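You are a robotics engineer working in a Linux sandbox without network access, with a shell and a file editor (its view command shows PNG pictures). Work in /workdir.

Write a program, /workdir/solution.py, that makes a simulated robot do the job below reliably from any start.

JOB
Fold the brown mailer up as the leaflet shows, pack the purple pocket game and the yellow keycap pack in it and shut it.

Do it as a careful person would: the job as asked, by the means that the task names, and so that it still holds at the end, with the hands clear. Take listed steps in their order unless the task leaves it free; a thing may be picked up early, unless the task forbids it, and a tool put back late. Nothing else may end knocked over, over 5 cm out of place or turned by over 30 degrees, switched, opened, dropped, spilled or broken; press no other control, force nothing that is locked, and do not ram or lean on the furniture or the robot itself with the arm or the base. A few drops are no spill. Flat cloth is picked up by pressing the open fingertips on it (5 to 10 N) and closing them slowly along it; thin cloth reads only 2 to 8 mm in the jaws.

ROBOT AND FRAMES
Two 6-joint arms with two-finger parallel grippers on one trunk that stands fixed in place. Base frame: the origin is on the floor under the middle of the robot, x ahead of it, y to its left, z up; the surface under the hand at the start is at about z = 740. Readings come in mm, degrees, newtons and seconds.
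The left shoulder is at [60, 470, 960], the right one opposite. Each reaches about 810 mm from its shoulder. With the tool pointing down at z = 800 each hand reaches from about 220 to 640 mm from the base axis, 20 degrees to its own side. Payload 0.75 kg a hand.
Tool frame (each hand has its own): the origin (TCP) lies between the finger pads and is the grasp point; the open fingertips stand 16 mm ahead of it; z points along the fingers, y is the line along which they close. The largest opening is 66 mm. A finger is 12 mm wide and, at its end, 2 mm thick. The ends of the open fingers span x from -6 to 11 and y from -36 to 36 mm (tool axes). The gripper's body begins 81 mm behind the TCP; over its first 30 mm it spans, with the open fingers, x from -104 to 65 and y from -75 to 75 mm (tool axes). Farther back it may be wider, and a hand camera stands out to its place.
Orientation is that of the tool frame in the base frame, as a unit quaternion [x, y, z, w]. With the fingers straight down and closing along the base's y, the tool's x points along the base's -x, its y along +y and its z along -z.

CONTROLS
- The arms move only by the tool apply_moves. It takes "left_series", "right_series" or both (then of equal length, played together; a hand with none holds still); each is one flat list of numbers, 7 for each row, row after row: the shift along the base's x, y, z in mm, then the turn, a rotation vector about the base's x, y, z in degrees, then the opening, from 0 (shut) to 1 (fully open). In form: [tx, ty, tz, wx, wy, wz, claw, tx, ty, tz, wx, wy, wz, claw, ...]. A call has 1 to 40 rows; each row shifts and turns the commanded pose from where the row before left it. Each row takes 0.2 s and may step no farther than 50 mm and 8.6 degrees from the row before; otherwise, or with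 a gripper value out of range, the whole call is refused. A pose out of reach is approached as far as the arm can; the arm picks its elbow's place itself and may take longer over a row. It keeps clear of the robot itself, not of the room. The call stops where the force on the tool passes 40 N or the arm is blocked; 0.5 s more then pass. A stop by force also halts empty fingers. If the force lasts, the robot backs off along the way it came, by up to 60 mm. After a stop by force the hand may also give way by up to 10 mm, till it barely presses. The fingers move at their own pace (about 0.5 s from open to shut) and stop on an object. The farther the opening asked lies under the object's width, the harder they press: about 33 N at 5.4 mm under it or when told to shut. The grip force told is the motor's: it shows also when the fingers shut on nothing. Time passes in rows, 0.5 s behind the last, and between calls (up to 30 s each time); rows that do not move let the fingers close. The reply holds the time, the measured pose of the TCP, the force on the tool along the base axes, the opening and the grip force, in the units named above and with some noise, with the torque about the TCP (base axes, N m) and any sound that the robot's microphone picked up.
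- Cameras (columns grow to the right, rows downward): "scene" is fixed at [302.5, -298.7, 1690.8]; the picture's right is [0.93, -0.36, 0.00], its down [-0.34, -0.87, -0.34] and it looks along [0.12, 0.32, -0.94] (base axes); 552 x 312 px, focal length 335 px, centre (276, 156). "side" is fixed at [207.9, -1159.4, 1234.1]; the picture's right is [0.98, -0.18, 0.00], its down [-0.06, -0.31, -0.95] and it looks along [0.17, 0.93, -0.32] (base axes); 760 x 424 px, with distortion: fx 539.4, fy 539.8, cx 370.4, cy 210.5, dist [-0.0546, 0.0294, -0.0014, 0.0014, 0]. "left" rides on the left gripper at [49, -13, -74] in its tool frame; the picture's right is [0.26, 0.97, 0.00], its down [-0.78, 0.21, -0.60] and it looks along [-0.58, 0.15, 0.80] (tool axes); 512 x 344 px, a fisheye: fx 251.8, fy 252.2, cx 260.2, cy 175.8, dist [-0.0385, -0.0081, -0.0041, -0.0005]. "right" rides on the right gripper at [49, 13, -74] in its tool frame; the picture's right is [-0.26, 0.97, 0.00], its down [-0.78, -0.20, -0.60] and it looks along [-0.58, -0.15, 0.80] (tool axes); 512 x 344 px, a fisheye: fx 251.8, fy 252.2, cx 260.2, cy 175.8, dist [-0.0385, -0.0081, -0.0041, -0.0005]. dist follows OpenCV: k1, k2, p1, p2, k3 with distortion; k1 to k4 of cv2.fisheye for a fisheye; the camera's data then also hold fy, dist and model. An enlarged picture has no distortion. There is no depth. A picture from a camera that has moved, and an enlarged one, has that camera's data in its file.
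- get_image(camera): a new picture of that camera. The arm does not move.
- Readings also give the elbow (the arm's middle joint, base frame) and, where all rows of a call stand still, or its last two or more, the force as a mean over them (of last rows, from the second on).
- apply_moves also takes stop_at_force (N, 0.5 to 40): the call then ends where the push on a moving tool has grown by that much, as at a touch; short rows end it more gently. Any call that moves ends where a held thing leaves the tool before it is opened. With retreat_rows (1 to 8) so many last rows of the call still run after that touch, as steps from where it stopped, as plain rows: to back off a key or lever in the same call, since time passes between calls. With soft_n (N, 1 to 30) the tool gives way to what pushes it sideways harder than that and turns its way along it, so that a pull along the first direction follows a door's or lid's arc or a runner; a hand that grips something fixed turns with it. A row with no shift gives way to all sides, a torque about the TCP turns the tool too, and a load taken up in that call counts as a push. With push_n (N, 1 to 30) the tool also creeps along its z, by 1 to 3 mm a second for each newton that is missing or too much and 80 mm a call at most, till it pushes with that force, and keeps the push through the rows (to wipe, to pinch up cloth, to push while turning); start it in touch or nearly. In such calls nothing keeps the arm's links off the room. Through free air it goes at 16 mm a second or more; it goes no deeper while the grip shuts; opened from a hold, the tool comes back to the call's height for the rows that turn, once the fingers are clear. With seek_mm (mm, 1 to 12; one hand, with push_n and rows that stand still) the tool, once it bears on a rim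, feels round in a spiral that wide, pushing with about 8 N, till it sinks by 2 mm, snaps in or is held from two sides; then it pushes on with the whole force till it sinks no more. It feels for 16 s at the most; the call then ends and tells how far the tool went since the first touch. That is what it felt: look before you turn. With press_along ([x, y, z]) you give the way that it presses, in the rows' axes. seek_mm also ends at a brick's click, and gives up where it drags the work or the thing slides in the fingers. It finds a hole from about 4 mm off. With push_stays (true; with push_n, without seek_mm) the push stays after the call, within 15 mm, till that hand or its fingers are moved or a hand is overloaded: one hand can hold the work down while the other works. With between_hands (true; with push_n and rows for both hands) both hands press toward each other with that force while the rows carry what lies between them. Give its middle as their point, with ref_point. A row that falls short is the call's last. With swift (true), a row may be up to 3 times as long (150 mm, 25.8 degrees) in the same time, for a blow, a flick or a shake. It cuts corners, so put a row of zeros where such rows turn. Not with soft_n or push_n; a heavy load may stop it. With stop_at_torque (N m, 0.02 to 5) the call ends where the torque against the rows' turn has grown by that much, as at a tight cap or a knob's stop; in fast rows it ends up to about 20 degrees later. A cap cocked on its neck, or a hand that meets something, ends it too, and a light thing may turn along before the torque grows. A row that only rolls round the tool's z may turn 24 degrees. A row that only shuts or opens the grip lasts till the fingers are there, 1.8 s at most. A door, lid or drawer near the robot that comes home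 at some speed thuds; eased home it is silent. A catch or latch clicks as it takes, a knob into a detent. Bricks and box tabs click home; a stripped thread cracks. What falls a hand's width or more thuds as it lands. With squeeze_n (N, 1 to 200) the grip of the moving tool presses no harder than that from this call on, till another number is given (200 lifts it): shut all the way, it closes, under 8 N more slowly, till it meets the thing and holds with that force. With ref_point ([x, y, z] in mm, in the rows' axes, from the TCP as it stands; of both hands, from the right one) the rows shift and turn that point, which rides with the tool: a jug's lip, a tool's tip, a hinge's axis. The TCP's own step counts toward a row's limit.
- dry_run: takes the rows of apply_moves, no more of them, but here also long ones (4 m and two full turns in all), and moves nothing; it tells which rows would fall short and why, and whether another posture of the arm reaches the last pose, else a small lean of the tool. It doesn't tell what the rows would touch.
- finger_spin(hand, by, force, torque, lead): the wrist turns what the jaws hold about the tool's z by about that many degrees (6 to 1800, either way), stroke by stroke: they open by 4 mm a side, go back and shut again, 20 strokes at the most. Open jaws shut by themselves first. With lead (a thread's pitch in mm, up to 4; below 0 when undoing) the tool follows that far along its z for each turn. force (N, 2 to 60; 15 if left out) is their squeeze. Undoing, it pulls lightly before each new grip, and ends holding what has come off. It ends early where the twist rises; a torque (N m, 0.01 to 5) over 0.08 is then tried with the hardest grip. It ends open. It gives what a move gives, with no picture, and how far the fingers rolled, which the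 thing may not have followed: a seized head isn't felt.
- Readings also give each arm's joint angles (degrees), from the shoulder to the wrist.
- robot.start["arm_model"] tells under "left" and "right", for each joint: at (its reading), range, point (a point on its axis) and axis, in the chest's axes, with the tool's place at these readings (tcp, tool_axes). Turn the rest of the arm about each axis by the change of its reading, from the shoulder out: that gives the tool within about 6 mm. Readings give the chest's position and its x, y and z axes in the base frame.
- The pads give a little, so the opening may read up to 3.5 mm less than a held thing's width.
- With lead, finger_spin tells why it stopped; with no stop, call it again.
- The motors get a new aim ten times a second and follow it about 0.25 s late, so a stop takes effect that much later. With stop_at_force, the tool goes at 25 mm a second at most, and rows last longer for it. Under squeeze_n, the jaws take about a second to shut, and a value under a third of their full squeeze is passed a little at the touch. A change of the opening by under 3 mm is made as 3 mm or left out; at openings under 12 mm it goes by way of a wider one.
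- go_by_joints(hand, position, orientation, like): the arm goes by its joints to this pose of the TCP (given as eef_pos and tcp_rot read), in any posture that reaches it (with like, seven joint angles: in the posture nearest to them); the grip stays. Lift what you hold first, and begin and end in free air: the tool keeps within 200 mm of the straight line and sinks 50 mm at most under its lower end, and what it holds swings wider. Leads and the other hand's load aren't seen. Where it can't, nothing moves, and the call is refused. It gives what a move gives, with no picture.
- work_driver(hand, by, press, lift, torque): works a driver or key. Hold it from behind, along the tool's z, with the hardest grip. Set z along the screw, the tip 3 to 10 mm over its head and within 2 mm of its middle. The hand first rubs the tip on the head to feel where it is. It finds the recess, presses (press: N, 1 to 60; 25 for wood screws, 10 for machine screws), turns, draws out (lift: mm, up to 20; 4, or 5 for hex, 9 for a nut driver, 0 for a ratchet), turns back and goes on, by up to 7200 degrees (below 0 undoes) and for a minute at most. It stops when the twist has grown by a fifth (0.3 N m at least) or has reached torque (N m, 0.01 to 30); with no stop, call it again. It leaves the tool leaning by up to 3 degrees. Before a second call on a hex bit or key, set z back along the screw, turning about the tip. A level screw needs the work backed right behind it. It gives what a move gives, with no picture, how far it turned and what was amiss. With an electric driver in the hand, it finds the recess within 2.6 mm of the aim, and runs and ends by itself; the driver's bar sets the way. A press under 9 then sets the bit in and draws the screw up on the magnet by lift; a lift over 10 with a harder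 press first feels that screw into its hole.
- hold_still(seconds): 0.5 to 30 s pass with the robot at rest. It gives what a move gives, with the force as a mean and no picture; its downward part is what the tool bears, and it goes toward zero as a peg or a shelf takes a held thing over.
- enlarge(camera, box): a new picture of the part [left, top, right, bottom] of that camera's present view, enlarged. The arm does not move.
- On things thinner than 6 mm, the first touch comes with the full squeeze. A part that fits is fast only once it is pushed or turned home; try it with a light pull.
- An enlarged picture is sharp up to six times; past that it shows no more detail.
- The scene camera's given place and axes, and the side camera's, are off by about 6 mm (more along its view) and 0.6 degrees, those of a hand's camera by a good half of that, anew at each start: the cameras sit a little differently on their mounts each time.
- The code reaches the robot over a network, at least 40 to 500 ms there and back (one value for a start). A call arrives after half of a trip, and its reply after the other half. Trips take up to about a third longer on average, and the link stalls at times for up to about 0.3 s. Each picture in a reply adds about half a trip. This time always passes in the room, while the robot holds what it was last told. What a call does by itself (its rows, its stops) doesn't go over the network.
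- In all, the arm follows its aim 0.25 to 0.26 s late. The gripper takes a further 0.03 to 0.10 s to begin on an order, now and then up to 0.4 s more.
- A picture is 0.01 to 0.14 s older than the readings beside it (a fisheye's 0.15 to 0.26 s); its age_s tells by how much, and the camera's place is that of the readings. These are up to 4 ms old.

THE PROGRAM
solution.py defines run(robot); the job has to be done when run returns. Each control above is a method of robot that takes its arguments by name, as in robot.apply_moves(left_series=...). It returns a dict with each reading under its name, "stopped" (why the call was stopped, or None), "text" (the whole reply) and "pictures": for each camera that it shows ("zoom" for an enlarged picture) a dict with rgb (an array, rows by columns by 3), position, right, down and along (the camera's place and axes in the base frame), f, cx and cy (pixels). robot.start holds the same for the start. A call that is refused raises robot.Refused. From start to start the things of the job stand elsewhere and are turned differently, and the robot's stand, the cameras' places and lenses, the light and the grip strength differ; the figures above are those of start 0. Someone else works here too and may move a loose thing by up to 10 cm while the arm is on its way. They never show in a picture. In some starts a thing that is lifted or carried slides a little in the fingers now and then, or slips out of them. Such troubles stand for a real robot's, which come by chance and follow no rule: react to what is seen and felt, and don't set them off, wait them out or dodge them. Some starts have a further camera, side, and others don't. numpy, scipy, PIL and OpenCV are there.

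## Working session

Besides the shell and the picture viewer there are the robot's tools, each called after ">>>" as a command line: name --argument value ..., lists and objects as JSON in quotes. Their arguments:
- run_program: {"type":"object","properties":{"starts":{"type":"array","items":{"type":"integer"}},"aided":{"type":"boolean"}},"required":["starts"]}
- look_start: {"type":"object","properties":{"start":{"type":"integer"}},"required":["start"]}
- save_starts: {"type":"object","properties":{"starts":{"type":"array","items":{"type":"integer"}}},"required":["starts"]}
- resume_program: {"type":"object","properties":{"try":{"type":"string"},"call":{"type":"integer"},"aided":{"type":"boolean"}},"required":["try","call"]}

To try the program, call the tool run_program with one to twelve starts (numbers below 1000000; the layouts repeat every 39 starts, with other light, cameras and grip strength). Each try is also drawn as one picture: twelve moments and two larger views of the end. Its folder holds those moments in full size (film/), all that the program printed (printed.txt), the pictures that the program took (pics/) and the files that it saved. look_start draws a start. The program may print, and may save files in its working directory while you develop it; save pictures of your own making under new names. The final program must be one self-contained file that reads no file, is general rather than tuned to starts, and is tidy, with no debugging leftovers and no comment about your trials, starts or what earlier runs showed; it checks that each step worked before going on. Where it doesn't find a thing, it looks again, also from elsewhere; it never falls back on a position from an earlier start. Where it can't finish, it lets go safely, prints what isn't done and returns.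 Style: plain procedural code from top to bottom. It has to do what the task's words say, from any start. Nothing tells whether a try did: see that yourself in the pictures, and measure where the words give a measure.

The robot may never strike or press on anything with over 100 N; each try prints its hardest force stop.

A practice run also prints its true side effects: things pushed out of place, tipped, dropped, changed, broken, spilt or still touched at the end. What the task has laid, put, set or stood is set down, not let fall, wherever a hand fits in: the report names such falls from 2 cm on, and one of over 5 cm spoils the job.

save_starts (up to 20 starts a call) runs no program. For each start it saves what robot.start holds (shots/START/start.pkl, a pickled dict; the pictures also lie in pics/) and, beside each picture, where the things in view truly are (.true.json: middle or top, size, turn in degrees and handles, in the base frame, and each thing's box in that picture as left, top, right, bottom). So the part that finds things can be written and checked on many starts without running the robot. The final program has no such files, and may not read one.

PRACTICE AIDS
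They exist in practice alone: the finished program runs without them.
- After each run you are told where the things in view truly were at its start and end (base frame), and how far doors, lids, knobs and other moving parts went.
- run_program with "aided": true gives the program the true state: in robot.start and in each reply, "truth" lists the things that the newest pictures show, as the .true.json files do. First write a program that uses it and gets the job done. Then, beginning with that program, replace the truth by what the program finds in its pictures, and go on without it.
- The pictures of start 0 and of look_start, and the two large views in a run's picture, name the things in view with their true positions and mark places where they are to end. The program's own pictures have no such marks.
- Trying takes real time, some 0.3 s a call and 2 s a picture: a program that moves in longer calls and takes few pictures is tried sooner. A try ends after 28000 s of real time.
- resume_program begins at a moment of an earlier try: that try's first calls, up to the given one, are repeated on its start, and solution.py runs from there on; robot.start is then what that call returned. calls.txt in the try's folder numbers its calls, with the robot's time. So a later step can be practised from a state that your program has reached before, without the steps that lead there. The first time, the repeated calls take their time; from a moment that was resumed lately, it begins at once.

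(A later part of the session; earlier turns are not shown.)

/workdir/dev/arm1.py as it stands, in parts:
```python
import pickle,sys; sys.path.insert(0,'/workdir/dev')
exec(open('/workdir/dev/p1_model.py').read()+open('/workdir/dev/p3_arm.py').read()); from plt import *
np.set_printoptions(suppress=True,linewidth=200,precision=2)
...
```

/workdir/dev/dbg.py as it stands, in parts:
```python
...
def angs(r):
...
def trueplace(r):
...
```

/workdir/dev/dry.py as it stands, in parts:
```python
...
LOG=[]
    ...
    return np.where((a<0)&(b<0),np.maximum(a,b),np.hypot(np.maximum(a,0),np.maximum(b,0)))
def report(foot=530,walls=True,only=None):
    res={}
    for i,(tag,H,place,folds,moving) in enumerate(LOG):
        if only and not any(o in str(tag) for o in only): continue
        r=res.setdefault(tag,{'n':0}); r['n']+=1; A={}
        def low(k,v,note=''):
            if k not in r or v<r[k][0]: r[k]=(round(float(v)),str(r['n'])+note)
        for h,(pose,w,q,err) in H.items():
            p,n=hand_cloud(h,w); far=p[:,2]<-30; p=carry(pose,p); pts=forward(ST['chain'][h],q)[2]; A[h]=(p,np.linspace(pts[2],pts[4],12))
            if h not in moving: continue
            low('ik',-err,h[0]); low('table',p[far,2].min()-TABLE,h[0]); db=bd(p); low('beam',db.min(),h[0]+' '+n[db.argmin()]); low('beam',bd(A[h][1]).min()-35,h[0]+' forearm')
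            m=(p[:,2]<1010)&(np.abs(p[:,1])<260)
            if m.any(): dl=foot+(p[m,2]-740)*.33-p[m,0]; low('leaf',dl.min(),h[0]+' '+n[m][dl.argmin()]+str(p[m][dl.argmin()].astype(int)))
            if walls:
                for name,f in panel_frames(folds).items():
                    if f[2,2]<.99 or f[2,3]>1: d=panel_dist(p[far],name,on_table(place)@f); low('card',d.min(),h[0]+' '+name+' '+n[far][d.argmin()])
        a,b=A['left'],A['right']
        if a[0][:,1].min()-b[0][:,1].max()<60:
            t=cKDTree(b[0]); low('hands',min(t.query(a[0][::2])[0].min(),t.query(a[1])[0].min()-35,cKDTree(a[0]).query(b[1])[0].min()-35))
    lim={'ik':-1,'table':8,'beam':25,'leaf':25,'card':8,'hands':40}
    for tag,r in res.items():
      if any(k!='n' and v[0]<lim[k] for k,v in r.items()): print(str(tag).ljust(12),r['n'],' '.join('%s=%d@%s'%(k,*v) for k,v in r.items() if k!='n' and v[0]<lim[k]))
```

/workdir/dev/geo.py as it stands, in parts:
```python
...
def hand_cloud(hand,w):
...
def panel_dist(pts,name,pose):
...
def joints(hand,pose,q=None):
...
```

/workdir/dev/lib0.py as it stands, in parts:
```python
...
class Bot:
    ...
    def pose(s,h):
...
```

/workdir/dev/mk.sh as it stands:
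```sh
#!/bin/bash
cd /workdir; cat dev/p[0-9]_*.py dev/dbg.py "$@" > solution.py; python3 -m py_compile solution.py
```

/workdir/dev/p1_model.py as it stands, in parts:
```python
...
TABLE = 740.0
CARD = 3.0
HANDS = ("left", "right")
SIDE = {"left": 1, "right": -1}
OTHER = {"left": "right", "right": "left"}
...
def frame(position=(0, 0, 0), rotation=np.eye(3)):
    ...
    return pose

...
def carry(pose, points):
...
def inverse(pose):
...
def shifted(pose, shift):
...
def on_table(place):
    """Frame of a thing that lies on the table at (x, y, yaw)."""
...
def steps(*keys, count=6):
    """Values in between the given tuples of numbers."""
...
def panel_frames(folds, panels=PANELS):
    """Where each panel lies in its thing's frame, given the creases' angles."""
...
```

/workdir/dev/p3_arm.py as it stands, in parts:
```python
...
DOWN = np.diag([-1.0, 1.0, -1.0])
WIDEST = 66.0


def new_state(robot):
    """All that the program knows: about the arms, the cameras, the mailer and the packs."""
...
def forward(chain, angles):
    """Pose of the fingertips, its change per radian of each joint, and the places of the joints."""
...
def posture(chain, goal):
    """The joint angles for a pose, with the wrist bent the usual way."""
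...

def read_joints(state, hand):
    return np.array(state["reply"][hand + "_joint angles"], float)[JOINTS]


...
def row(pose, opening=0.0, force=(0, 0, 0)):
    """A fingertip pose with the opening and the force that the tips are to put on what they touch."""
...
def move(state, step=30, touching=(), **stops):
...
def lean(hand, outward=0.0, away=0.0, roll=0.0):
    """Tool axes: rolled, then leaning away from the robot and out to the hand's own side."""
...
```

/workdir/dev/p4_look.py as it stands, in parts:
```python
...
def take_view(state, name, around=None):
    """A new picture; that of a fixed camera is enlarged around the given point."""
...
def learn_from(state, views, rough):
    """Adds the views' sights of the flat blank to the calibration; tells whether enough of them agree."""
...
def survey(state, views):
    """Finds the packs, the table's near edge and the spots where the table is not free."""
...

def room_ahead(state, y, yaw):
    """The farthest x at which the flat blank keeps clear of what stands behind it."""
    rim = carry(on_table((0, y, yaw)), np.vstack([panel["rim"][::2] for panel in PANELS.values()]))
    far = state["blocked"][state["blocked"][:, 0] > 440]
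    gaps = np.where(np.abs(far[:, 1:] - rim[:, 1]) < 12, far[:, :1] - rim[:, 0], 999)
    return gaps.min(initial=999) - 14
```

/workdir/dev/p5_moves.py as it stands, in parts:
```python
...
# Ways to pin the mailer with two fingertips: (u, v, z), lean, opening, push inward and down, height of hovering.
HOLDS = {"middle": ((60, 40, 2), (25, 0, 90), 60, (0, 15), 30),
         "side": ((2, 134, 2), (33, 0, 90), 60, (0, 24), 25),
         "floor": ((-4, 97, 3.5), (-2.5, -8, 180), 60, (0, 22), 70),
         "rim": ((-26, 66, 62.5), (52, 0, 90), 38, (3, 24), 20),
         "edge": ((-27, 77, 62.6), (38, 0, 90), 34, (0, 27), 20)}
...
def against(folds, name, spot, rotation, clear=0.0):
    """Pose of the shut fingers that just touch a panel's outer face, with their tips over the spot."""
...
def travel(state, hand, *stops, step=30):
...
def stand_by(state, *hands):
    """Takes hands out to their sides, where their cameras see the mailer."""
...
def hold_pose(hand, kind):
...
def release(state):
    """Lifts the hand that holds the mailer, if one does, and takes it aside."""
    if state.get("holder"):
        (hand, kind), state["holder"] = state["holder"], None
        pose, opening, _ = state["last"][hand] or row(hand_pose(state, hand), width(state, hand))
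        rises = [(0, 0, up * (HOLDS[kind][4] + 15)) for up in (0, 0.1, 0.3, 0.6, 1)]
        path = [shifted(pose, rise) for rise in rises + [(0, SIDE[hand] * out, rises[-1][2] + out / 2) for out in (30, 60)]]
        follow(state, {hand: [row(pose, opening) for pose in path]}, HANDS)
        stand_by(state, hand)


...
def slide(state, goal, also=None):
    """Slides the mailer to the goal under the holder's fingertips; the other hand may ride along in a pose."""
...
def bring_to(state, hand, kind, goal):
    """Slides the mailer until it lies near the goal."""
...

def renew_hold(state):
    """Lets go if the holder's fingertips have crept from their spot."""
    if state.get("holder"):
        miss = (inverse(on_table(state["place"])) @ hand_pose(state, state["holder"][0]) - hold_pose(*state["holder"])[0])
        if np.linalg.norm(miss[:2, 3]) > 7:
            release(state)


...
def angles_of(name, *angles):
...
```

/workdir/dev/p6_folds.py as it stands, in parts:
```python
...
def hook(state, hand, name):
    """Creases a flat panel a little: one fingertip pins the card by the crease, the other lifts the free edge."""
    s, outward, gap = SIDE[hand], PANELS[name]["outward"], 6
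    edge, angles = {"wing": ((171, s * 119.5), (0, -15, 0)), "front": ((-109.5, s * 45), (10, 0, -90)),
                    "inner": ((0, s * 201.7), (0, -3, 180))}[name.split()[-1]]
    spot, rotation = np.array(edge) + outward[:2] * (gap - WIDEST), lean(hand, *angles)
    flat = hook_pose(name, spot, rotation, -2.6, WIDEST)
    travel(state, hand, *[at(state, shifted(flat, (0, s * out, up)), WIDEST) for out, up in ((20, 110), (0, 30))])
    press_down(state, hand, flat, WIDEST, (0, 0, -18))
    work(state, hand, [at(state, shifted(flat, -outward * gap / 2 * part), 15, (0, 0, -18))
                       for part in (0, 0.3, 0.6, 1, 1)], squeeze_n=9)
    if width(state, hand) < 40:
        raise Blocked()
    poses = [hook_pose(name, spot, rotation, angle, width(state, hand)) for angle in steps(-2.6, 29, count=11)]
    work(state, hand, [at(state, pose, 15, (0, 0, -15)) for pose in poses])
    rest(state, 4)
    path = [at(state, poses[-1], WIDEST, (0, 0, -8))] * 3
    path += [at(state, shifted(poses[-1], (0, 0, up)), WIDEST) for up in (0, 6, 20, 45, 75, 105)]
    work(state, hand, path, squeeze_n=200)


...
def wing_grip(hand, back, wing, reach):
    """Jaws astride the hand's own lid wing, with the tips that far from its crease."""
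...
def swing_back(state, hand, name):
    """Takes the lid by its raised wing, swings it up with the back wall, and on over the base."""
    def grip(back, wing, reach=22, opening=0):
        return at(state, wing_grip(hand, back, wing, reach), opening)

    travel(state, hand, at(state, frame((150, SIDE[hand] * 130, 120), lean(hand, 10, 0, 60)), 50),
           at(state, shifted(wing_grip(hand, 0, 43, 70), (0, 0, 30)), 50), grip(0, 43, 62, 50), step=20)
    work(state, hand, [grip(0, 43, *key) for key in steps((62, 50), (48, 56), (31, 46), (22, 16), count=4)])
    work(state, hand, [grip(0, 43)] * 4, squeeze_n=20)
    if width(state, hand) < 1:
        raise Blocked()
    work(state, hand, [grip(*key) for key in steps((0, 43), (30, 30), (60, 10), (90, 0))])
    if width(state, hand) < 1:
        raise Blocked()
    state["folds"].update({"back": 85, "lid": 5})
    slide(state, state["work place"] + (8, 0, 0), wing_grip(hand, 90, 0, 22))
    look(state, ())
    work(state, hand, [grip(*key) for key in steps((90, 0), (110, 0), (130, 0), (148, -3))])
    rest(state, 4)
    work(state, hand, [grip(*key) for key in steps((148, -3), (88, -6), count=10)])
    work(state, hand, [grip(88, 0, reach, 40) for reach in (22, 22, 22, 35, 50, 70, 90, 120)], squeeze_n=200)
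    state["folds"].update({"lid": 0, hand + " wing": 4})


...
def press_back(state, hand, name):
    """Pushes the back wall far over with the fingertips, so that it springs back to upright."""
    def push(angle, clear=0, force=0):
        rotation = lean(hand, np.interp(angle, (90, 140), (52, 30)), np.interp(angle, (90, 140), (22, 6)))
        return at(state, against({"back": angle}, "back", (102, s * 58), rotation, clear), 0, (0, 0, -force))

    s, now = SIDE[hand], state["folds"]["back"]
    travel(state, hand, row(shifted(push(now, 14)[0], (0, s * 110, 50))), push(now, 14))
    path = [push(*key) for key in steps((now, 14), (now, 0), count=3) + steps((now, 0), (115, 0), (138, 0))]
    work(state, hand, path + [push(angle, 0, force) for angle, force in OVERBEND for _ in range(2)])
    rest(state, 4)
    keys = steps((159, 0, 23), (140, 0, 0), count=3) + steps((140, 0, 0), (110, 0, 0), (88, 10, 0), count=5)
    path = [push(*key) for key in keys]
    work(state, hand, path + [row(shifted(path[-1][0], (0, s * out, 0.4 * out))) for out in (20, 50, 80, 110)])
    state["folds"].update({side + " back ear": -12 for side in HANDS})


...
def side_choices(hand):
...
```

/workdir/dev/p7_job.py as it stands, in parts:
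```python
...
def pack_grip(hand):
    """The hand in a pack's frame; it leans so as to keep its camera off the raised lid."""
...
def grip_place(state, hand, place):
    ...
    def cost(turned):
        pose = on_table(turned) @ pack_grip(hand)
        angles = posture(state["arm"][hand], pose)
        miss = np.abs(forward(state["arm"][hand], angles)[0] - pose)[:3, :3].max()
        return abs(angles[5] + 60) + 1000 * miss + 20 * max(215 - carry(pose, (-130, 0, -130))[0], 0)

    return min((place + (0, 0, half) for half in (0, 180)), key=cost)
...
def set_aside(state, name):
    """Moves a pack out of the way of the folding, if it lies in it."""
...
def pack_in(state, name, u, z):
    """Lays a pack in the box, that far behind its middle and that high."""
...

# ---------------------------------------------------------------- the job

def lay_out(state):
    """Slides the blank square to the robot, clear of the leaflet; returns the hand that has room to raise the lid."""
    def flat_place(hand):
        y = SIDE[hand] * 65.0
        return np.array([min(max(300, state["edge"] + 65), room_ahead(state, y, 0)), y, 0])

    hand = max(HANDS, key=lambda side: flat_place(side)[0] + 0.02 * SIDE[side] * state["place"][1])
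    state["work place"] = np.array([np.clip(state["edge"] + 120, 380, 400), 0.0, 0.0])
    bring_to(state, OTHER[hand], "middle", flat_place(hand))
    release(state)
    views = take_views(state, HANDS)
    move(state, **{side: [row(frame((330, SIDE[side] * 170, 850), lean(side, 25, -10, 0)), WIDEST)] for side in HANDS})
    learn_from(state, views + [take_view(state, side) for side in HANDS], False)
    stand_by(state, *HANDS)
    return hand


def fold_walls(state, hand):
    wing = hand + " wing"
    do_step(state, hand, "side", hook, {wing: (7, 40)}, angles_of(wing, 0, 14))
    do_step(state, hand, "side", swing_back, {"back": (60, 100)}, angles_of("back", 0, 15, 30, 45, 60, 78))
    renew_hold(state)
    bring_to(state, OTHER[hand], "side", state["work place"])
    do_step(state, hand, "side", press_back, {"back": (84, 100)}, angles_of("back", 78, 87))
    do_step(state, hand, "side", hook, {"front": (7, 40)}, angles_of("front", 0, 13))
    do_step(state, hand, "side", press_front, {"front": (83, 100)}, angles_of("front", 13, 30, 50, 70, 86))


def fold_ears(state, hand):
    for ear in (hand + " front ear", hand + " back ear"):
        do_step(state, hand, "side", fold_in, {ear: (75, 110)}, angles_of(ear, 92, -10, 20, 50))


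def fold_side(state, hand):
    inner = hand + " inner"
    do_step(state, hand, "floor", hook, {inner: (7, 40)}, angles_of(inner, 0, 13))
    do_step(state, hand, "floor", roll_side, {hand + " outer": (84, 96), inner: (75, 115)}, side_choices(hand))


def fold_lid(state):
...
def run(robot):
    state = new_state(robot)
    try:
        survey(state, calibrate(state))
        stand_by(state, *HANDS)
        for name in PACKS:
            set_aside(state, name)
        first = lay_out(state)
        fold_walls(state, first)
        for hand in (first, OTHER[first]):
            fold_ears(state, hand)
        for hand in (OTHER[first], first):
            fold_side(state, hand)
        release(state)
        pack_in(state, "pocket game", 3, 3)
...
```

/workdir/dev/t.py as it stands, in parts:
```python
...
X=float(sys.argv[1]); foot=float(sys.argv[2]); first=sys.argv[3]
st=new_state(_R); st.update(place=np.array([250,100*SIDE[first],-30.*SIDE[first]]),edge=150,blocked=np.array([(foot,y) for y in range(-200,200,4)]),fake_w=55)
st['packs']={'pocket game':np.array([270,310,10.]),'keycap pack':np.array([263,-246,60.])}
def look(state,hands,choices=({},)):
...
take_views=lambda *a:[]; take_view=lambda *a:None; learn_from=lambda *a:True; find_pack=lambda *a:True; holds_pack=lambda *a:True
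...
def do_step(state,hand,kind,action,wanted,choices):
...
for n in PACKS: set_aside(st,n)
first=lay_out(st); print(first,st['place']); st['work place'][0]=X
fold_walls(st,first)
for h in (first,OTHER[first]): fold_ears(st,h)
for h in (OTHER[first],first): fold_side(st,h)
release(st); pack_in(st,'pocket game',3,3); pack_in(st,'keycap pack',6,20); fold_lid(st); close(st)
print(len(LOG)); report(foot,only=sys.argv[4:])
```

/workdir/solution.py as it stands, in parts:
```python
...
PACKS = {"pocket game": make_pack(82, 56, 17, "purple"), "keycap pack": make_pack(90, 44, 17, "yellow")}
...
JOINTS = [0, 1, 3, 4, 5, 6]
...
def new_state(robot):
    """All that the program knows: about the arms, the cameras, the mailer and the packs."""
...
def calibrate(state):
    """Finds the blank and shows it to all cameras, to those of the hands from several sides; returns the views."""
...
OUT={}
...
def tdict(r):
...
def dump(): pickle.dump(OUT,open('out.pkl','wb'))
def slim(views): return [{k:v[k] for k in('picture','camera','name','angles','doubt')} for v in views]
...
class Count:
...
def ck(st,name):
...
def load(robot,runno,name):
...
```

```bash
cd /workdir/dev; export OMP_NUM_THREADS=1; cat > t2.py <<'E'
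exec(open('/workdir/dev/geo.py').read())
h='right'; s=-1; M=on_table((380,0,0))
for tilt0,away0,roll0 in ((60,24,-90),(66,24,-90),(66,30,-90),(66,24,-100),(70,24,-110)):
  print(tilt0,away0,roll0)
  for ang,cl in ((78,14),(78,0),(90,0),(105,0),(120,0),(140,0),(159,0)):
    F={'back':ang,'right wing':8}; fr=panel_frames(F)
    R=lean(h,np.interp(ang,(90,140),(tilt0,30)),np.interp(ang,(90,140),(away0,16)),np.interp(ang,(90,140),(roll0,-90))); P=against(F,'back',(102,s*58),R,cl)
    p,n=hand_cloud(h,0); far=p[:,2]<-22; p=carry(P,p)
    for lead in range(0,30,2):
        f2=panel_frames({**F,'back':ang+lead}); c=min((d.min(),k,n[far][d.argmin()]) for k in ('right wing','lid','flap','right back ear') for d in [panel_dist(p[far],k,f2[k])])
        if c[0]>1.5: break
    print('   ',ang,cl,'lead',lead,round(c[0]),c[1],c[2],'ext',round((p[:,0]-.33*p[:,2]).max()),'gap',round(-carry(inverse(fr['back']),P[:3,3])[2],1),joints(h,M@P)[0].round(),round(joints(h,M@P)[1]))
E
python3 t2.py
```

```text
60 24 -90
    78 14 lead 0 9 right wing f+1 ext 173 gap 16.9 [  26.   62.   61.   66.   76. -107.] 0
    78 0 lead 4 2 right wing f+1 ext 158 gap 2.9 [  27.   59.   66.   67.   75. -109.] 0
    90 0 lead 2 2 right back ear f+1 ext 145 gap 1.4 [  28.   57.   70.   68.   74. -111.] 0
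    105 0 lead 0 3 right back ear f+1 ext 126 gap 2.7 [  30.   52.   75.   61.   67. -104.] 0
    120 0 lead 0 8 right wing f+1 ext 107 gap 3.4 [ 33.  48.  78.  53.  62. -95.] 0
    140 0 lead 0 14 right wing f+1 ext 86 gap 3.3 [ 38.  46.  79.  41.  58. -80.] 0
    159 0 lead 0 16 right back ear f+1 ext 80 gap 3.4 [ 39.  46.  81.  42.  55. -81.] 0
66 24 -90
    78 14 lead 0 11 right wing f+1 ext 175 gap 16.9 [  25.   64.   61.   72.   78. -113.] 0
    78 0 lead 4 3 right wing f+1 ext 160 gap 2.9 [  26.   61.   67.   72.   77. -116.] 0
    90 0 lead 2 2 right back ear f+1 ext 148 gap 1.4 [  27.   59.   71.   73.   76. -117.] 0
    105 0 lead 2 3 right back ear f+1 ext 128 gap 2.8 [  29.   53.   76.   66.   68. -109.] 0
    120 0 lead 0 7 right back ear f+1 ext 108 gap 3.5 [ 33.  48.  79.  56.  62. -98.] 0
    140 0 lead 0 14 right wing f+1 ext 86 gap 3.3 [ 38.  46.  79.  41.  58. -80.] 0
    159 0 lead 0 16 right back ear f+1 ext 80 gap 3.4 [ 39.  46.  81.  42.  55. -81.] 0
66 30 -90
    78 14 lead 0 14 right wing f+1 ext 187 gap 16.4 [  26.   66.   56.   69.   82. -110.] 4
    78 0 lead 2 3 right wing f+1 ext 173 gap 2.4 [  26.   66.   57.   69.   84. -110.] 0
    90 0 lead 0 3 right back ear f+1 ext 161 gap 1.3 [  27.   64.   62.   70.   83. -113.] 0
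    105 0 lead 0 3 right back ear f+1 ext 135 gap 2.7 [  29.   56.   71.   63.   73. -106.] 0
    120 0 lead 0 8 right back ear f+1 ext 113 gap 3.5 [ 32.  50.  76.  55.  65. -97.] 0
    140 0 lead 0 14 right wing f+1 ext 86 gap 3.3 [ 38.  46.  79.  41.  58. -80.] 0
    159 0 lead 0 16 right back ear f+1 ext 80 gap 3.4 [ 39.  46.  81.  42.  55. -81.] 0
66 24 -100
    78 14 lead 0 10 right wing f+1 ext 174 gap 18.1 [  25.   64.   61.   71.   78. -123.] 0
    78 0 lead 4 2 right wing f+1 ext 160 gap 4.1 [  26.   61.   66.   72.   77. -125.] 0
    90 0 lead 2 3 right wing f+1 ext 147 gap 2.3 [  27.   59.   71.   73.   76. -127.] 0
    105 0 lead 0 2 right back ear f+1 ext 127 gap 2.1 [  29.   53.   77.   66.   68. -116.] 0
    120 0 lead 0 7 right back ear f+1 ext 108 gap 3.2 [  33.   48.   79.   56.   62. -102.] 0
    140 0 lead 0 14 right wing f+1 ext 86 gap 3.3 [ 38.  46.  79.  41.  58. -80.] 0
    159 0 lead 0 16 right back ear f+1 ext 80 gap 3.4 [ 39.  46.  81.  42.  55. -81.] 0
70 24 -110
    78 14 lead 0 12 right wing f+1 ext 179 gap 19.0 [  25.   66.   60.   75.   80. -136.] 0
    78 0 lead 4 3 right wing f+1 ext 164 gap 5.0 [  25.   63.   66.   76.   79. -139.] 0
    90 0 lead 2 2 right wing f+1 ext 151 gap 3.2 [  26.   61.   70.   76.   78. -141.] 0
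    105 0 lead 0 2 right back ear f+1 ext 125 gap 1.4 [  29.   53.   77.   69.   69. -127.] 0
    120 0 lead 0 6 right back ear f+1 ext 108 gap 2.9 [  32.   48.   80.   58.   62. -108.] 0
    140 0 lead 0 14 right wing f+1 ext 86 gap 3.3 [ 38.  46.  79.  41.  58. -80.] 0
    159 0 lead 0 16 right back ear f+1 ext 80 gap 3.4 [ 39.  46.  81.  42.  55. -81.] 0
```

```bash
cd /workdir/dev; export OMP_NUM_THREADS=1; python3 - <<'E'
def sub(f,a,b):
    s=open(f).read(); assert s.count(a)==1,(f,a,s.count(a)); open(f,'w').write(s.replace(a,b))
sub('p1_model.py','CARD = 3.0\n','STAND_FRONT, STAND_TOP = 178.0, 833.0\nCARD = 3.0\n')
sub('p3_arm.py','''def read_joints(''','''def awkwardness(state, hand, pose):
    """How far a pose is out of reach or brings the hand's body too near the robot's stand."""
    reached = forward(state["arm"][hand], posture(state["arm"][hand], pose))[0]
    body = carry(pose, BODY)
    inside = np.minimum(STAND_FRONT + 15 - body[:, 0], STAND_TOP + 15 - body[:, 2])
    return np.linalg.norm((reached - pose)[:3] * (60, 60, 60, 1)) + max(inside.max(), 0)


def read_joints(''')
sub('p3_arm.py','WIDEST = 66.0\n','''WIDEST = 66.0
BODY = np.array([(x, side * y, -back) for side in (-1, 1)           # corners of the hand's body, from the fingertips
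                 for x, y, back in ((-130, 22, 160), (-130, 22, 115), (-18, 74, 95), (18, 74, 95), (65, 23, 86))])
''')
sub('p4_look.py','''def room_ahead(state, y, yaw):''','''def work_place(state, hands, behind, ahead):
    """The nearest place for the mailer that leaves the hands so much room toward the robot and away from it."""
    x, y = state["blocked"].T
    near = (x > 440) & np.any([np.abs(SIDE[hand] * y - 90) < 140 for hand in hands], axis=0)
    low, high = max(STAND_FRONT + behind, state["edge"] + 125), min(x[near].min(initial=999) - ahead, 410)
    return np.array([np.clip(state["place"][0], low, high) if low < high else (low + high) / 2, 0, 0])


def room_ahead(state, y, yaw):''')
sub('p5_moves.py','"middle": ((60, 40, 2), (25, 0, 90), 60, (0, 15), 30)','"middle": ((70, 50, 2), (25, 0, -90), 60, (0, 15), 30)')
sub('p5_moves.py','''        rises = [(0, 0, up * (HOLDS[kind][4] + 15)) for up in (0, 0.1, 0.3, 0.6, 1)]
        path = [shifted(pose, rise) for rise in rises + [(0, SIDE[hand] * out, rises[-1][2] + out / 2) for out in (30, 60)]]
''','''        way = np.array([0, 0, 0.5]) - 0.6 * pose[:3, 2]
        path = [shifted(pose, way * part * (HOLDS[kind][4] + 15)) for part in (0, 0.1, 0.3, 0.6, 1)]
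        path += [shifted(path[-1], (0, SIDE[hand] * out, out / 2)) for out in (30, 60)]
''')
sub('p5_moves.py','''def renew_hold(state):''','''def make_room(state, hand, behind, ahead):
    """Has the other hand slide the mailer to where this one can work on it."""
    bring_to(state, OTHER[hand], "side", work_place(state, [hand], behind, ahead))


def renew_hold(state):''')
sub('p6_folds.py','"inner": ((0, s * 201.7), (0, -3, 180))}','"inner": ((-4, s * 201.7), (0, -10, 180))}')
sub('p6_folds.py','''    slide(state, state["work place"] + (8, 0, 0), wing_grip(hand, 90, 0, 22))
    look(state, ())''','''    slide(state, work_place(state, [hand], 210, 80), wing_grip(hand, 90, 0, 22))
    look(state, HANDS)''')
sub('p6_folds.py','lean(hand, np.interp(angle, (90, 140), (52, 30)), np.interp(angle, (90, 140), (22, 6)))','lean(hand, np.interp(angle, (90, 140), (60, 30)), np.interp(angle, (90, 140), (24, 16)), -90)')
sub('p6_folds.py','''    travel(state, hand, row(shifted(push(now, 14)[0], (0, s * 110, 50))), push(now, 14))
    path = [push(*key) for key in steps((now, 14), (now, 0), count=3)''','''    travel(state, hand, row(shifted(push(now, 10)[0], (0, s * 110, 50))), push(now, 10))
    path = [push(*key) for key in steps((now, 10), (now, 0), count=3)''')
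sub('p7_job.py','''        pose = on_table(turned) @ pack_grip(hand)
        angles = posture(state["arm"][hand], pose)
        miss = np.abs(forward(state["arm"][hand], angles)[0] - pose)[:3, :3].max()
        return abs(angles[5] + 60) + 1000 * miss + 20 * max(215 - carry(pose, (-130, 0, -130))[0], 0)
''','''        pose = on_table(turned) @ pack_grip(hand)
        return abs(posture(state["arm"][hand], pose)[5] + 60) + 20 * awkwardness(state, hand, pose)
''')
s=open('p7_job.py').read()
a=s.index('def lay_out'); b=s.index('def fold_side')
s=s[:a]+'''def lay_out(state):
    """Slides the blank nearly square to the robot, clear of the leaflet; returns the hand that is to raise the lid."""
    def flat_place(side):
        y, yaw = SIDE[side] * 65.0, SIDE[side] * 8.0
        return np.array([min(max(300, state["edge"] + 65), room_ahead(state, y, yaw)), y, yaw])

    def effort(side):
        return sum(awkwardness(state, side, on_table(place) @ hold_pose(side, "middle")[0])
                   for place in (state["place"], flat_place(hand))) - 0.01 * SIDE[side] * state["place"][1]

    hand = max(HANDS, key=lambda side: flat_place(side)[0] + 0.02 * SIDE[side] * state["place"][1])
    bring_to(state, min(HANDS, key=effort), "middle", flat_place(hand))
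    release(state)
    views = take_views(state, HANDS)
    move(state, **{side: [row(frame((330, SIDE[side] * 170, 850), lean(side, 25, -10, 0)), WIDEST)] for side in HANDS})
    learn_from(state, views + [take_view(state, side) for side in HANDS], False)
    stand_by(state, *HANDS)
    return hand


def fold_walls(state, hand):
    wing = hand + " wing"
    do_step(state, hand, "side", hook, {wing: (7, 40)}, angles_of(wing, 0, 14))
    do_step(state, hand, "side", swing_back, {"back": (60, 100)}, angles_of("back", 0, 15, 30, 45, 60, 78))
    renew_hold(state)
    make_room(state, hand, 110, 170)
    do_step(state, hand, "side", press_back, {"back": (84, 100)}, angles_of("back", 78, 87))
    make_room(state, hand, 200, 90)
    do_step(state, hand, "side", hook, {"front": (7, 40)}, angles_of("front", 0, 13))
    do_step(state, hand, "side", press_front, {"front": (83, 100)}, angles_of("front", 13, 30, 50, 70, 86))


def fold_ears(state, hand):
    for ear, behind, ahead in ((hand + " front ear", 195, 90), (hand + " back ear", 110, 170)):
        make_room(state, hand, behind, ahead)
        do_step(state, hand, "side", fold_in, {ear: (75, 110)}, angles_of(ear, 92, -10, 20, 50))


'''+s[b:]
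s=s.replace('''        for hand in (OTHER[first], first):
            fold_side''','''        bring_to(state, first, "side", work_place(state, HANDS, 180, 148))
        for hand in (OTHER[first], first):
            fold_side''')
open('p7_job.py','w').write(s)
s=open('t.py').read()
s=s.replace("; st['work place'][0]=X","").replace("for h in (OTHER[first],first): fold_side","bring_to(st,first,'side',work_place(st,HANDS,180,148)); print(st['place'])\nfor h in (OTHER[first],first): fold_side")
s=s.replace("blocked=np.array([(foot,y) for y in range(-200,200,4)])","blocked=np.array([(foot+X*y/200,y) for y in range(-200,200,4)])").replace("report(foot,","report(foot,X,")
open('t.py','w').write(s)
s=open('dry.py').read()
s=s.replace("def report(foot=530,","def report(foot=530,skew=0,").replace("dl=foot+","dl=foot+skew*p[m,1]/200+").replace("(np.abs(p[:,1])<260)","(np.abs(p[:,1])<225)")
s=s.replace("'beam':25,'leaf':25,'card':8,'hands':40","'beam':14,'leaf':10,'card':6,'hands':30")
open('dry.py','w').write(s)
E
(python3 t.py 40 535 left > /tmp/a.txt 2>&1 &  python3 t.py -20 530 right > /tmp/b.txt 2>&1; wait); cat /tmp/a.txt /tmp/b.txt
```

```text
left [264.  65.   8.]
[352.5   0.    0. ]
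2193
16 swing_back left back 104 card=5@94l left wing f-1
20 press_back left back 55 card=0@16l left wing f-1
23 hook left front 44 card=1@40l flap base
25 press_front left front 71 beam=9@15l rail card=5@55l lid rail
27 fold_in left left front ear 58 card=0@29l left front ear f-1
30 fold_in left left back ear 53 card=0@25l left back ear f+1
36 fold_in right right front ear 58 card=0@29r right front ear f+1
39 fold_in right right back ear 54 card=0@26r right back ear f-1
42 hold left floor 27 card=5@27l left wing cam
45 hook right right inner 48 card=0@40r right front ear f-1
47 roll_side right right outer 81 card=0@64r flap house hands=15@60
49 release   7 card=5@1l left wing cam
52 hook left left inner 48 card=0@40l left front ear f+1
54 roll_side left left outer 81 card=0@64l flap house hands=15@60
65 fold_flap left flap 64 card=5@49l left wing f+1
67 fold_in left left wing 51 card=0@34l lid f+1
69 hold left rim 27 card=5@19l left wing f-1
72 fold_in right right wing 51 card=0@34r lid f-1
77 shut_lid right lid 70 beam=10@43r rail card=0@21r flap f-1
78 release   7 hands=24@5
80 stand_by right 9 card=0@1r flap f-1
right [255. -65.  -8.]
[358.   0.   0.]
2193
16 swing_back right back 103 card=5@93r right wing f+1
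20 press_back right back 55 card=0@16r right wing f+1
23 hook right front 44 card=1@40r flap base
25 press_front right front 71 beam=9@15r rail card=5@55r lid rail
27 fold_in right right front ear 58 card=0@29r right front ear f+1
30 fold_in right right back ear 53 card=0@25r right back ear f-1
36 fold_in left left front ear 58 card=0@29l left front ear f-1
39 fold_in left left back ear 53 card=0@25l left back ear f+1
42 hold right floor 28 card=5@28r right wing cam
45 hook left left inner 48 card=0@40l left front ear f+1
47 roll_side left left outer 81 card=0@64l flap house hands=15@60
49 release   7 card=5@1r right wing cam
52 hook right right inner 48 card=0@40r right front ear f-1
54 roll_side right right outer 80 card=0@63r flap house hands=15@59
67 fold_in left left wing 51 card=0@34l lid f+1
69 hold left rim 27 card=5@19l left wing f-1
72 fold_in right right wing 51 card=0@34r lid f-1
77 shut_lid right lid 70 card=0@21r flap f-1
78 release   7 hands=24@5
80 stand_by right 9 card=0@1r flap f-1
```

```bash
cd /workdir/dev; export OMP_NUM_THREADS=1; python3 - <<'E'
s=open('p7_job.py').read()
a=s.index('# ---------------------------------------------------------------- the job')
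s=s[:a]+'''# ---------------------------------------------------------------- the job

def clear_table(state):
    survey(state, calibrate(state))
    stand_by(state, *HANDS)
    for name in PACKS:
        set_aside(state, name)


def lay_out(state):
    """Slides the blank nearly square to the robot, clear of the leaflet, and picks the hand that is to raise the lid."""
    def flat_place(side):
        y, yaw = SIDE[side] * 65.0, SIDE[side] * 8.0
        return np.array([min(max(300, state["edge"] + 65), room_ahead(state, y, yaw)), y, yaw])

    def effort(side):
        return sum(awkwardness(state, side, on_table(place) @ hold_pose(side, "middle")[0])
                   for place in (state["place"], flat_place(state["lead"]))) - 0.01 * SIDE[side] * state["place"][1]

    state["lead"] = max(HANDS, key=lambda side: flat_place(side)[0] + 0.02 * SIDE[side] * state["place"][1])
    bring_to(state, min(HANDS, key=effort), "middle", flat_place(state["lead"]))
    release(state)
    views = take_views(state, HANDS)
    move(state, **{side: [row(frame((330, SIDE[side] * 170, 850), lean(side, 25, -10, 0)), WIDEST)] for side in HANDS})
    learn_from(state, views + [take_view(state, side) for side in HANDS], False)
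    stand_by(state, *HANDS)


def raise_back(state):
    hand, wing = state["lead"], state["lead"] + " wing"
    do_step(state, hand, "side", hook, {wing: (7, 40)}, angles_of(wing, 0, 14))
    do_step(state, hand, "side", swing_back, {"back": (60, 100)}, angles_of("back", 0, 15, 30, 45, 60, 78))
    renew_hold(state)


def set_walls(state):
    hand = state["lead"]
    make_room(state, hand, 200, 110)
    do_step(state, hand, "side", hook, {"front": (7, 40)}, angles_of("front", 0, 13))
    make_room(state, hand, 110, 170)
    do_step(state, hand, "side", press_back, {"back": (84, 100)}, angles_of("back", 78, 87))
    make_room(state, hand, 205, 90)
    do_step(state, hand, "side", press_front, {"front": (83, 100)}, angles_of("front", 13, 30, 50, 70, 86))


def fold_ears(state):
    for hand in (state["lead"], OTHER[state["lead"]]):
        for ear, behind, ahead in ((hand + " front ear", 195, 90), (hand + " back ear", 110, 170)):
            make_room(state, hand, behind, ahead)
            do_step(state, hand, "side", fold_in, {ear: (75, 110)}, angles_of(ear, 92, -10, 20, 50))
    bring_to(state, state["lead"], "side", work_place(state, HANDS, 180, 148))


def fold_sides(state):
    for hand in (OTHER[state["lead"]], state["lead"]):
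        inner = hand + " inner"
        do_step(state, hand, "floor", hook, {inner: (7, 40)}, angles_of(inner, 0, 13))
        do_step(state, hand, "floor", roll_side, {hand + " outer": (84, 96), inner: (75, 115)}, side_choices(hand))
    release(state)


def pack_both(state):
    pack_in(state, "pocket game", 3, 3)
    pack_in(state, "keycap pack", 6, 20)


def fold_lid(state):
    do_step(state, "left", "rim", fold_flap, {"flap": (55, 90)}, angles_of("flap", 68, 0, 20, 45))
    for hand in HANDS:
        wing = hand + " wing"
        do_step(state, hand, "rim", fold_in, {wing: (75, 110)}, angles_of(wing, 87, 0, 25, 50))


def close(state):
    choices = [{"lid": 91, "flap": 88}] + [{"lid": lid, "flap": 70} for lid in (0, 20, 40, 55, 70, 82)]
    do_step(state, "right", "edge", shut_lid, {"lid": (86, 100), "flap": (80, 100)}, choices)


JOB = [("making room", clear_table), ("laying the mailer out", lay_out), ("raising the back wall", raise_back),
       ("setting both walls upright", set_walls), ("folding the ears", fold_ears), ("folding the sides", fold_sides),
       ("packing", pack_both), ("folding the flap and the wings", fold_lid), ("shutting the lid", close)]


def run(robot):
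    state = new_state(robot)
    for number, (_, step) in enumerate(JOB):
        try:
            step(state)
        except (Stuck, Blocked, robot.Refused) as trouble:
            print("Stopped:", trouble)
            print("Not done:", ", ".join(name for name, _ in JOB[number:]))
            release(state)
            return
'''
open('p7_job.py','w').write(s)
s=open('t.py').read()
a=s.index("first=lay_out(st)"); b=s.index("print(len(LOG))")
s=s[:a]+"for _,f in JOB[1:]: f(st); print(st['place'],end=' ')\n"+s[b:]
open('t.py','w').write(s)
E
cat > g.py <<'E'


# ---- dev runner
import traceback
_look,_do,_find,_slide=look,do_step,find_pack,slide
def fresh(st):
    r=st['robot'].last
    return r if r and 'truth' in r else None
class Count2(Count):
    last=None; seen={}
    def __getattr__(s,name):
        f=Count.__getattr__(s,name)
        def g(**k):
            r=f(**k)
            if 'truth' in r: s.last=r; s.seen.update(tdict(r))
            return r
        return g
def tnow(st):
    T=st['robot'].seen
    return {n.replace(' wall top',' top').replace(' wall','').replace('lid wing','wing').replace('tuck ',''):x['now'] for n,x in T.items() if 'now' in x}
def sh(n): return ''.join(w[0] for w in n.split()) if ' ' in n else n[:2].upper()
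def look(st,hands,choices=({},)):
    st['robot'].seen={}
    try: views=_look(st,hands,choices); st['nlook']=st.get('nlook',0)+1
    except Stuck: print('  look FAILED hits',st['fitted']['hits']); raise
    T=st['robot'].seen; txt=''
    if 'brown mailer' in T:
        m=T['brown mailer']; tp=np.array([*m['centre'][:2],m['yaw']+90.]); now=tnow(st); names={n for c in choices for n in c}
        txt='d%s t%s '%((st['place']-tp).round(1),m.get('tilt'))+' '.join('%s %d/%d'%(sh(n),st['folds'].get(n,0),a) for n,a in now.items() if n in names or abs(a-st['folds'].get(n,0))>3.5)
        OUT['look%d'%st['nlook']]={'views':slim(views),'truth':tp,'now':now,'choices':choices,'place':st['place'],'folds':dict(st['folds'])}
    else: txt=' '.join('%s %d'%(sh(n),st['folds'].get(n,0)) for n in {n for c in choices for n in c})
    print('  L%d'%st['nlook'],st['place'].round().astype(int),'h%d'%st['fitted']['hits'],txt)
    return views
def do_step(st,hand,kind,action,wanted,choices):
    def act(*a):
        print(action.__name__,a[1][0],a[2],'@%d'%st['robot'].n); action(*a)
    return _do(st,hand,kind,act,wanted,choices)
def slide(st,goal,also=None):
    print('slide',st['holder'][0][0],goal.round()); return _slide(st,goal,also)
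def find_pack(st,name,views,near=None):
    ok=_find(st,name,views,near); T=[x for n,x in st['robot'].seen.items() if n.endswith(name) and 'goal' not in n]
    p=st['packs'].get(name)
    print('  pack',name[:3],ok,p,'%.2f'%st['dev'][0],st['dev'][1],'true',T and (T[0]['centre'],(T[0]['yaw']+90)%180)); st['npack']=st.get('npack',0)+1
    OUT['pack%d'%st['npack']]={'views':slim(views),'near':near,'name':name,'true':T,'st':{k:(dict(st[k]) if k!='place' else st[k]) for k in('place','folds','packs')}}
    return ok
def run(robot):
    if RESUME:
        st=load(robot,*RESUME); st['robot']=Count2(robot,st['ncalls']); first=int(RESUME[1])+1
    else: st=new_state(Count2(robot)); first=0
    try:
        for k in range(first,LAST+1):
            JOB[k][1](st); ck(st,str(k))
            if k==0: print('edge',st['edge'],'room',[work_place({**st,'place':[999]},[h],0,150)[0]+150 for h in HANDS])
    except Exception: print(traceback.format_exc()[-700:])
    finally: dump()
E
cat > go.sh <<'E'
#!/bin/bash
# go.sh LAST [run stage]
cd /workdir; if [ -n "$2" ]; then R="('$2','$3')"; else R=None; fi
echo "LAST=$1; RESUME=$R" > /tmp/cfg.py; dev/mk.sh dev/g.py /tmp/cfg.py $X
E
chmod +x go.sh; ./go.sh 8
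```

```text
(no output)
```

>>> run_program --starts '[20]' --aided true

```text
start 20: the program ran to its end; ended at 474 s after 206 calls; force stops 0; side effects: mailer left side is still touched; picture: runs/067_start20/film.png
truly, at the start (base frame, mm): brown mailer middle [316.0, -14.0, 741.0], turned -88.0 degrees; purple pocket game middle [437.0, 232.0, 748.0], turned 35.0 degrees; brown mailer inside top [320.0, -14.0, 743.0], turned -88.0 degrees; yellow keycap pack middle [402.0, -379.0, 748.0], turned -41.0 degrees; brown mailer left outer wall middle [313.0, 98.0, 741.0], turned to -0.0 degrees (shut 90.0, open 0.0); brown mailer left wall top middle [312.0, 130.0, 741.0], turned to 0.0 degrees (shut 90.0, open 0.0); brown mailer left inner wall middle [311.0, 161.0, 741.0], turned to 0.0 degrees (shut 90.0, open 0.0); brown mailer left back ear middle [392.0, 91.0, 741.0], turned to 0.0 degrees (shut 90.0, open 0.0); brown mailer right inner wall middle [321.0, -189.0, 741.0], turned to 0.0 degrees (shut 90.0, open 0.0); brown mailer left front ear middle [233.0, 86.0, 741.0], turned to -0.0 degrees (shut 90.0, open 0.0); brown mailer right wall top middle [320.0, -158.0, 741.0], turned to 0.0 degrees (shut 90.0, open 0.0); brown mailer right back ear middle [399.0, -115.0, 741.0], turned to 0.0 degrees (shut 90.0, open 0.0); brown mailer back wall middle [397.0, -12.0, 741.0], turned to -0.0 degrees (shut 90.0, open 0.0); brown mailer left lid wing middle [474.0, 83.0, 741.0], turned to 0.0 degrees (shut 90.0, open 0.0); brown mailer right outer wall middle [319.0, -126.0, 741.0], turned to -0.0 degrees (shut 90.0, open 0.0); brown mailer right lid wing middle [480.0, -102.0, 741.0], turned to 0.0 degrees (shut 90.0, open 0.0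)
truly, at the end (base frame, mm): brown mailer middle [385.0, 6.0, 742.0], turned -88.0 degrees; purple pocket game middle [424.0, 422.0, 748.0], turned -90.0 degrees; brown mailer inside top [389.0, 6.0, 743.0], turned -88.0 degrees; yellow keycap pack middle [382.0, -427.0, 748.0], turned 90.0 degrees; brown mailer left wall top middle [379.0, 149.0, 742.0], turned to 4.4 degrees (shut 90.0, open 0.0); brown mailer left inner wall middle [377.0, 181.0, 744.0], turned to -0.7 degrees (shut 90.0, open 0.0); brown mailer left outer wall middle [380.0, 118.0, 741.0], turned to -0.2 degrees (shut 90.0, open 0.0); brown mailer left front ear middle [322.0, 106.0, 768.0], turned to -11.7 degrees (shut 90.0, open 0.0); brown mailer left back ear middle [441.0, 110.0, 768.0], turned to -14.1 degrees (shut 90.0, open 0.0); brown mailer left lid wing middle [444.0, 101.0, 849.0], turned to 1.1 degrees (shut 90.0, open 0.0); brown mailer front wall middle [331.0, 3.0, 770.0], turned to 87.0 degrees (shut 90.0, open 0.0); brown mailer back wall middle [440.0, 8.0, 770.0], turned to 84.0 degrees (shut 90.0, open 0.0); brown mailer lid middle [448.0, 8.0, 849.0], turned to 0.1 degrees (shut 90.0, open 0.0); brown mailer right inner wall middle [392.0, -169.0, 742.0], turned to 0.1 degrees (shut 90.0, open 0.0); brown mailer right front ear middle [357.0, -73.0, 770.0], turned to 95.9 degrees (shut 90.0, open 0.0); brown mailer right lid wing middle [450.0, -84.0, 850.0], turned to 7.2 degrees (shut 90.0, open 0.0)
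truly, parts that move: brown mailer left outer wall turns from 90 (shut) to 0 (open) degrees: -0 at the start, -1.2 to 2.4 on the way, -0.2 at the end; brown mailer left wall top turns from 90 (shut) to 0 (open) degrees: 0 at the start, -0.1 to 16.7 on the way, 4.4 at the end; brown mailer left inner wall turns from 90 (shut) to 0 (open) degrees: 0 at the start, -0.8 to 9.3 on the way, -0.7 at the end; brown mailer left back ear turns from 90 (shut) to 0 (open) degrees: 0 at the start, -34.2 to 1.4 on the way, -14.1 at the end; brown mailer right inner wall turns from 90 (shut) to 0 (open) degrees: 0 at the start, 0 to 0.1 on the way, 0.1 at the end; brown mailer left front ear turns from 90 (shut) to 0 (open) degrees: -0 at the start, -27.9 to 1.4 on the way, -11.7 at the end; brown mailer right wall top turns from 90 (shut) to 0 (open) degrees: 0 at the start, 0 to 0.2 on the way, 0.1 at the end; brown mailer right back ear turns from 90 (shut) to 0 (open) degrees: 0 at the start, -34.2 to 0.3 on the way, -11.9 at the end
 ([437.0, 232.0, 748.0], 125.0)
  pack key True [ 402.9 -376.7   49. ] 1.55 128 true ([402.0, -379.0, 748.0], 49.0)
CK 0 43 t 98.0
edge 218 room [np.int64(560), np.int64(560)]
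  L1 [317 -12   2] h614 d[ 0.8  1.6 -0.2] t0 
  L2 [317 -12   2] h603 d[ 0.8  1.6 -0.2] t0 
slide r [300. -65.  -8.]
  L3 [303 -61  -7] h546 d[ 1.2  2.1 -0.2] t0 
CK 1 65 t 126.5
  L4 [303 -61  -7] h566 d[ 1.   2.1 -0.1] t0 
  L5 [303 -61  -7] h549 d[ 1.3  1.8 -0.1] t0 
hook r right wing @73
  L6 [306 -61  -6] h558 d[ 0.6  2.2 -0.3] t0 
swing_back r back @83
slide l [388.   0.   0.]
  L7 [378  -5   0] h538 d[0.1 1.  0. ] t1 rw 13/0
  L8 [375  -5  -1] h561 d[0.5 1.6 0.2] t0 BA 78/77
CK 2 104 t 226.2
  L9 [372  -6   0] h570 d[0.2 1.  0.2] t0 
  L10 [373  -7   0] h568 d[1.  1.3 0.3] t0 
hook r front @113
  L11 [371 -31   2] h580 d[ 0.4  2.1 -0.2] t0 FR 11/12
slide l [371.   0.   0.]
  L12 [389  10   2] h586 d[ 0.2  1.8 -0.1] t0 
  L13 [385   6   3] h575 d[ 0.5  1.6 -0.2] t0 
  L14 [386   6   3] h570 d[ 0.9  1.  -0.1] t0 lt 0/4
slide l [371.   0.   0.]
  L15 [372  -7   3] h573 d[0.7 1.5 0.1] t0 lt 0/4
press_back r back @142
  L16 [372  -5   3] h497 d[ 0.1  1.6 -0.2] t0 lt 0/4 BA 89/87
slide l [383.   0.   0.]
  L17 [385   8   2] h509 d[ 0.   1.3 -0.3] t0 lt 0/4
  L18 [384   6   2] h506 d[0.6 2.  0.2] t0 lt 0/4
  L19 [384   6   2] h521 d[0.2 1.5 0.1] t0 lt 0/4
press_front r front @165
  L20 [386   6   2] h555 d[0.5 1.4 0.4] t0 lt 0/4 lbe -17/-14 FR 85/86
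CK 3 174 t 374.9
fold_in r right front ear @174
  L21 [386   7   2] h546 d[0.7 2.  0.5] t0 lt 0/4 lbe -18/-14 rfe 19/94
fold_in r right front ear @182
  L22 [386   7   3] h560 d[0.6 2.1 0.5] t0 lt 0/4 lbe -18/-14 rfe 19/94
fold_in r right front ear @190
  L23 [386   7   2] h558 d[0.6 1.4 0.5] t0 lt 0/4 lbe -18/-14 rfe 19/94
fold_in r right front ear @198
  L24 [386   8   2] h549 d[0.6 1.6 0.5] t0 lt 0/4 lbe -18/-14 rfe 19/95
Traceback (most recent call last):
  File "solution.py", line 1576, in run
    JOB[k][1](st); ck(st,str(k))
    ~~~~~~~~~^^^^
  File "solution.py", line 1443, in fold_ears
    do_step(state, hand, "side", fold_in, {ear: (75, 110)}, angles_of(ear, 92, -10, 20, 50))
    ~~~~~~~^^^^^^^^^^^^^^^^^^^^^^^^^^^^^^^^^^^^^^^^^^^^^^^^^^^^^^^^^^^^^^^^^^^^^^^^^^^^^^^^^
  File "solution.py", line 1561, in do_step
    return _do(st,hand,kind,act,wanted,choices)
  File "solution.py", line 1024, in do_step
    raise Stuck("the " + next(iter(wanted)) + " panel would not fold")
<run_path>.Stuck: the right front ear panel would not fold
```

```bash
cd /workdir; ls runs/067_start20 | head -20; sed -n 108,126p runs/067_start20/calls.txt | cut -c1-260; head -12 runs/067_start20/printed.txt
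```

```text
calls.txt
ck_0.pkl
ck_1.pkl
ck_2.pkl
ck_3.pkl
film
film.png
out.pkl
pics
printed.txt
solution.py
108 236.4 s enlarge
109 236.5 s get_image
110 239.9 s apply_moves
111 240.0 s enlarge
112 240.1 s enlarge
113 240.2 s get_image
114 243.8 s apply_moves
115 246.7 s apply_moves
116 248.9 s apply_moves
117 252.3 s apply_moves
118 256.8 s hold_still
119 259.8 s apply_moves
120 262.6 s apply_moves
121 262.6 s enlarge
122 262.7 s enlarge
123 262.9 s get_image
124 266.7 s apply_moves
125 266.8 s enlarge
126 266.9 s enlarge
  pack poc True [437.  233.3 125.6] 6.27 812 true ([437.0, 232.0, 748.0], 125.0)
  pack key True [ 402.7 -374.3   48.5] 4.09 608 true ([402.0, -379.0, 748.0], 49.0)
  pack poc True [436.8 234.5 124.9] 1.94 238 true ([437.0, 232.0, 748.0], 125.0)
  pack key True [ 402.9 -376.7   49. ] 1.55 128 true ([402.0, -379.0, 748.0], 49.0)
CK 0 43 t 98.0
edge 218 room [np.int64(560), np.int64(560)]
  L1 [317 -12   2] h614 d[ 0.8  1.6 -0.2] t0 
  L2 [317 -12   2] h603 d[ 0.8  1.6 -0.2] t0 
slide r [300. -65.  -8.]
  L3 [303 -61  -7] h546 d[ 1.2  2.1 -0.2] t0 
CK 1 65 t 126.5
  L4 [303 -61  -7] h566 d[ 1.   2.1 -0.1] t0 
```

```bash
cd /workdir/dev; python3 - <<'E'
s=open('g.py').read()
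s=s.replace("            return r\n        return g\n","""            if 'left_width' in r and S: OUT.setdefault('trace',{})[s.n]=(name,[h for h in HANDS if h+'_series' in k],{h:(forward(S[0]['arm'][h],np.array(r[h+'_joint angles'],float)[JOINTS])[0],r[h+'_width'],r[h+'_force']) for h in HANDS},angs(r),trueplace(r) if 'truth' in r and 'brown mailer' in tdict(r) else None,r.get('stopped'),r.get('heard'),S[0].get('place'))
            return r
        return g
S=[]
""",1)
s=s.replace("    try:\n        for k in range(first","    S.append(st)\n    try:\n        for k in range(first")
s=s.replace("traceback.format_exc()[-700:]","traceback.format_exc()[-(90 if 'Stuck:' in traceback.format_exc()[-120:] else 700):]")
open('g.py','w').write(s)
E
cat > tr.py <<'E'
import pickle,sys,glob,numpy as np
exec(open('/workdir/dev/p1_model.py').read()); np.set_printoptions(suppress=True,linewidth=220)
o=pickle.load(open(glob.glob('/workdir/runs/%s*'%sys.argv[1])[0]+'/out.pkl','rb'))
a,b=int(sys.argv[2]),int(sys.argv[3]); keep=sys.argv[4:]
for n,(name,moved,H,txt,tp,stop,heard,pl) in o['trace'].items():
    if a<=n<=b:
        Mi=inverse(on_table(pl if tp is None else tp)); s=''
        for h,(P,w,f) in H.items():
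            P=Mi@P; s+=' %s%s%s w%.0f f%s'%(h[0].upper() if h in moved else h[0],carry(P,(0,w/2,0)).round().astype(int),carry(P,(0,-w/2,0)).round().astype(int) if w>5 else '',w,np.round(f).astype(int))
        parts=txt.split('] ',1)[-1].split()
        print(n,' '.join(s.split()),None if tp is None else tp.astype(int),' '.join(p for p in parts[1:] if not keep or p.split(':')[0] in keep or p[0]=='t'),stop and stop[:50] or '',heard or '')
E
./go.sh 3 067 2
```

```text
(no output)
```

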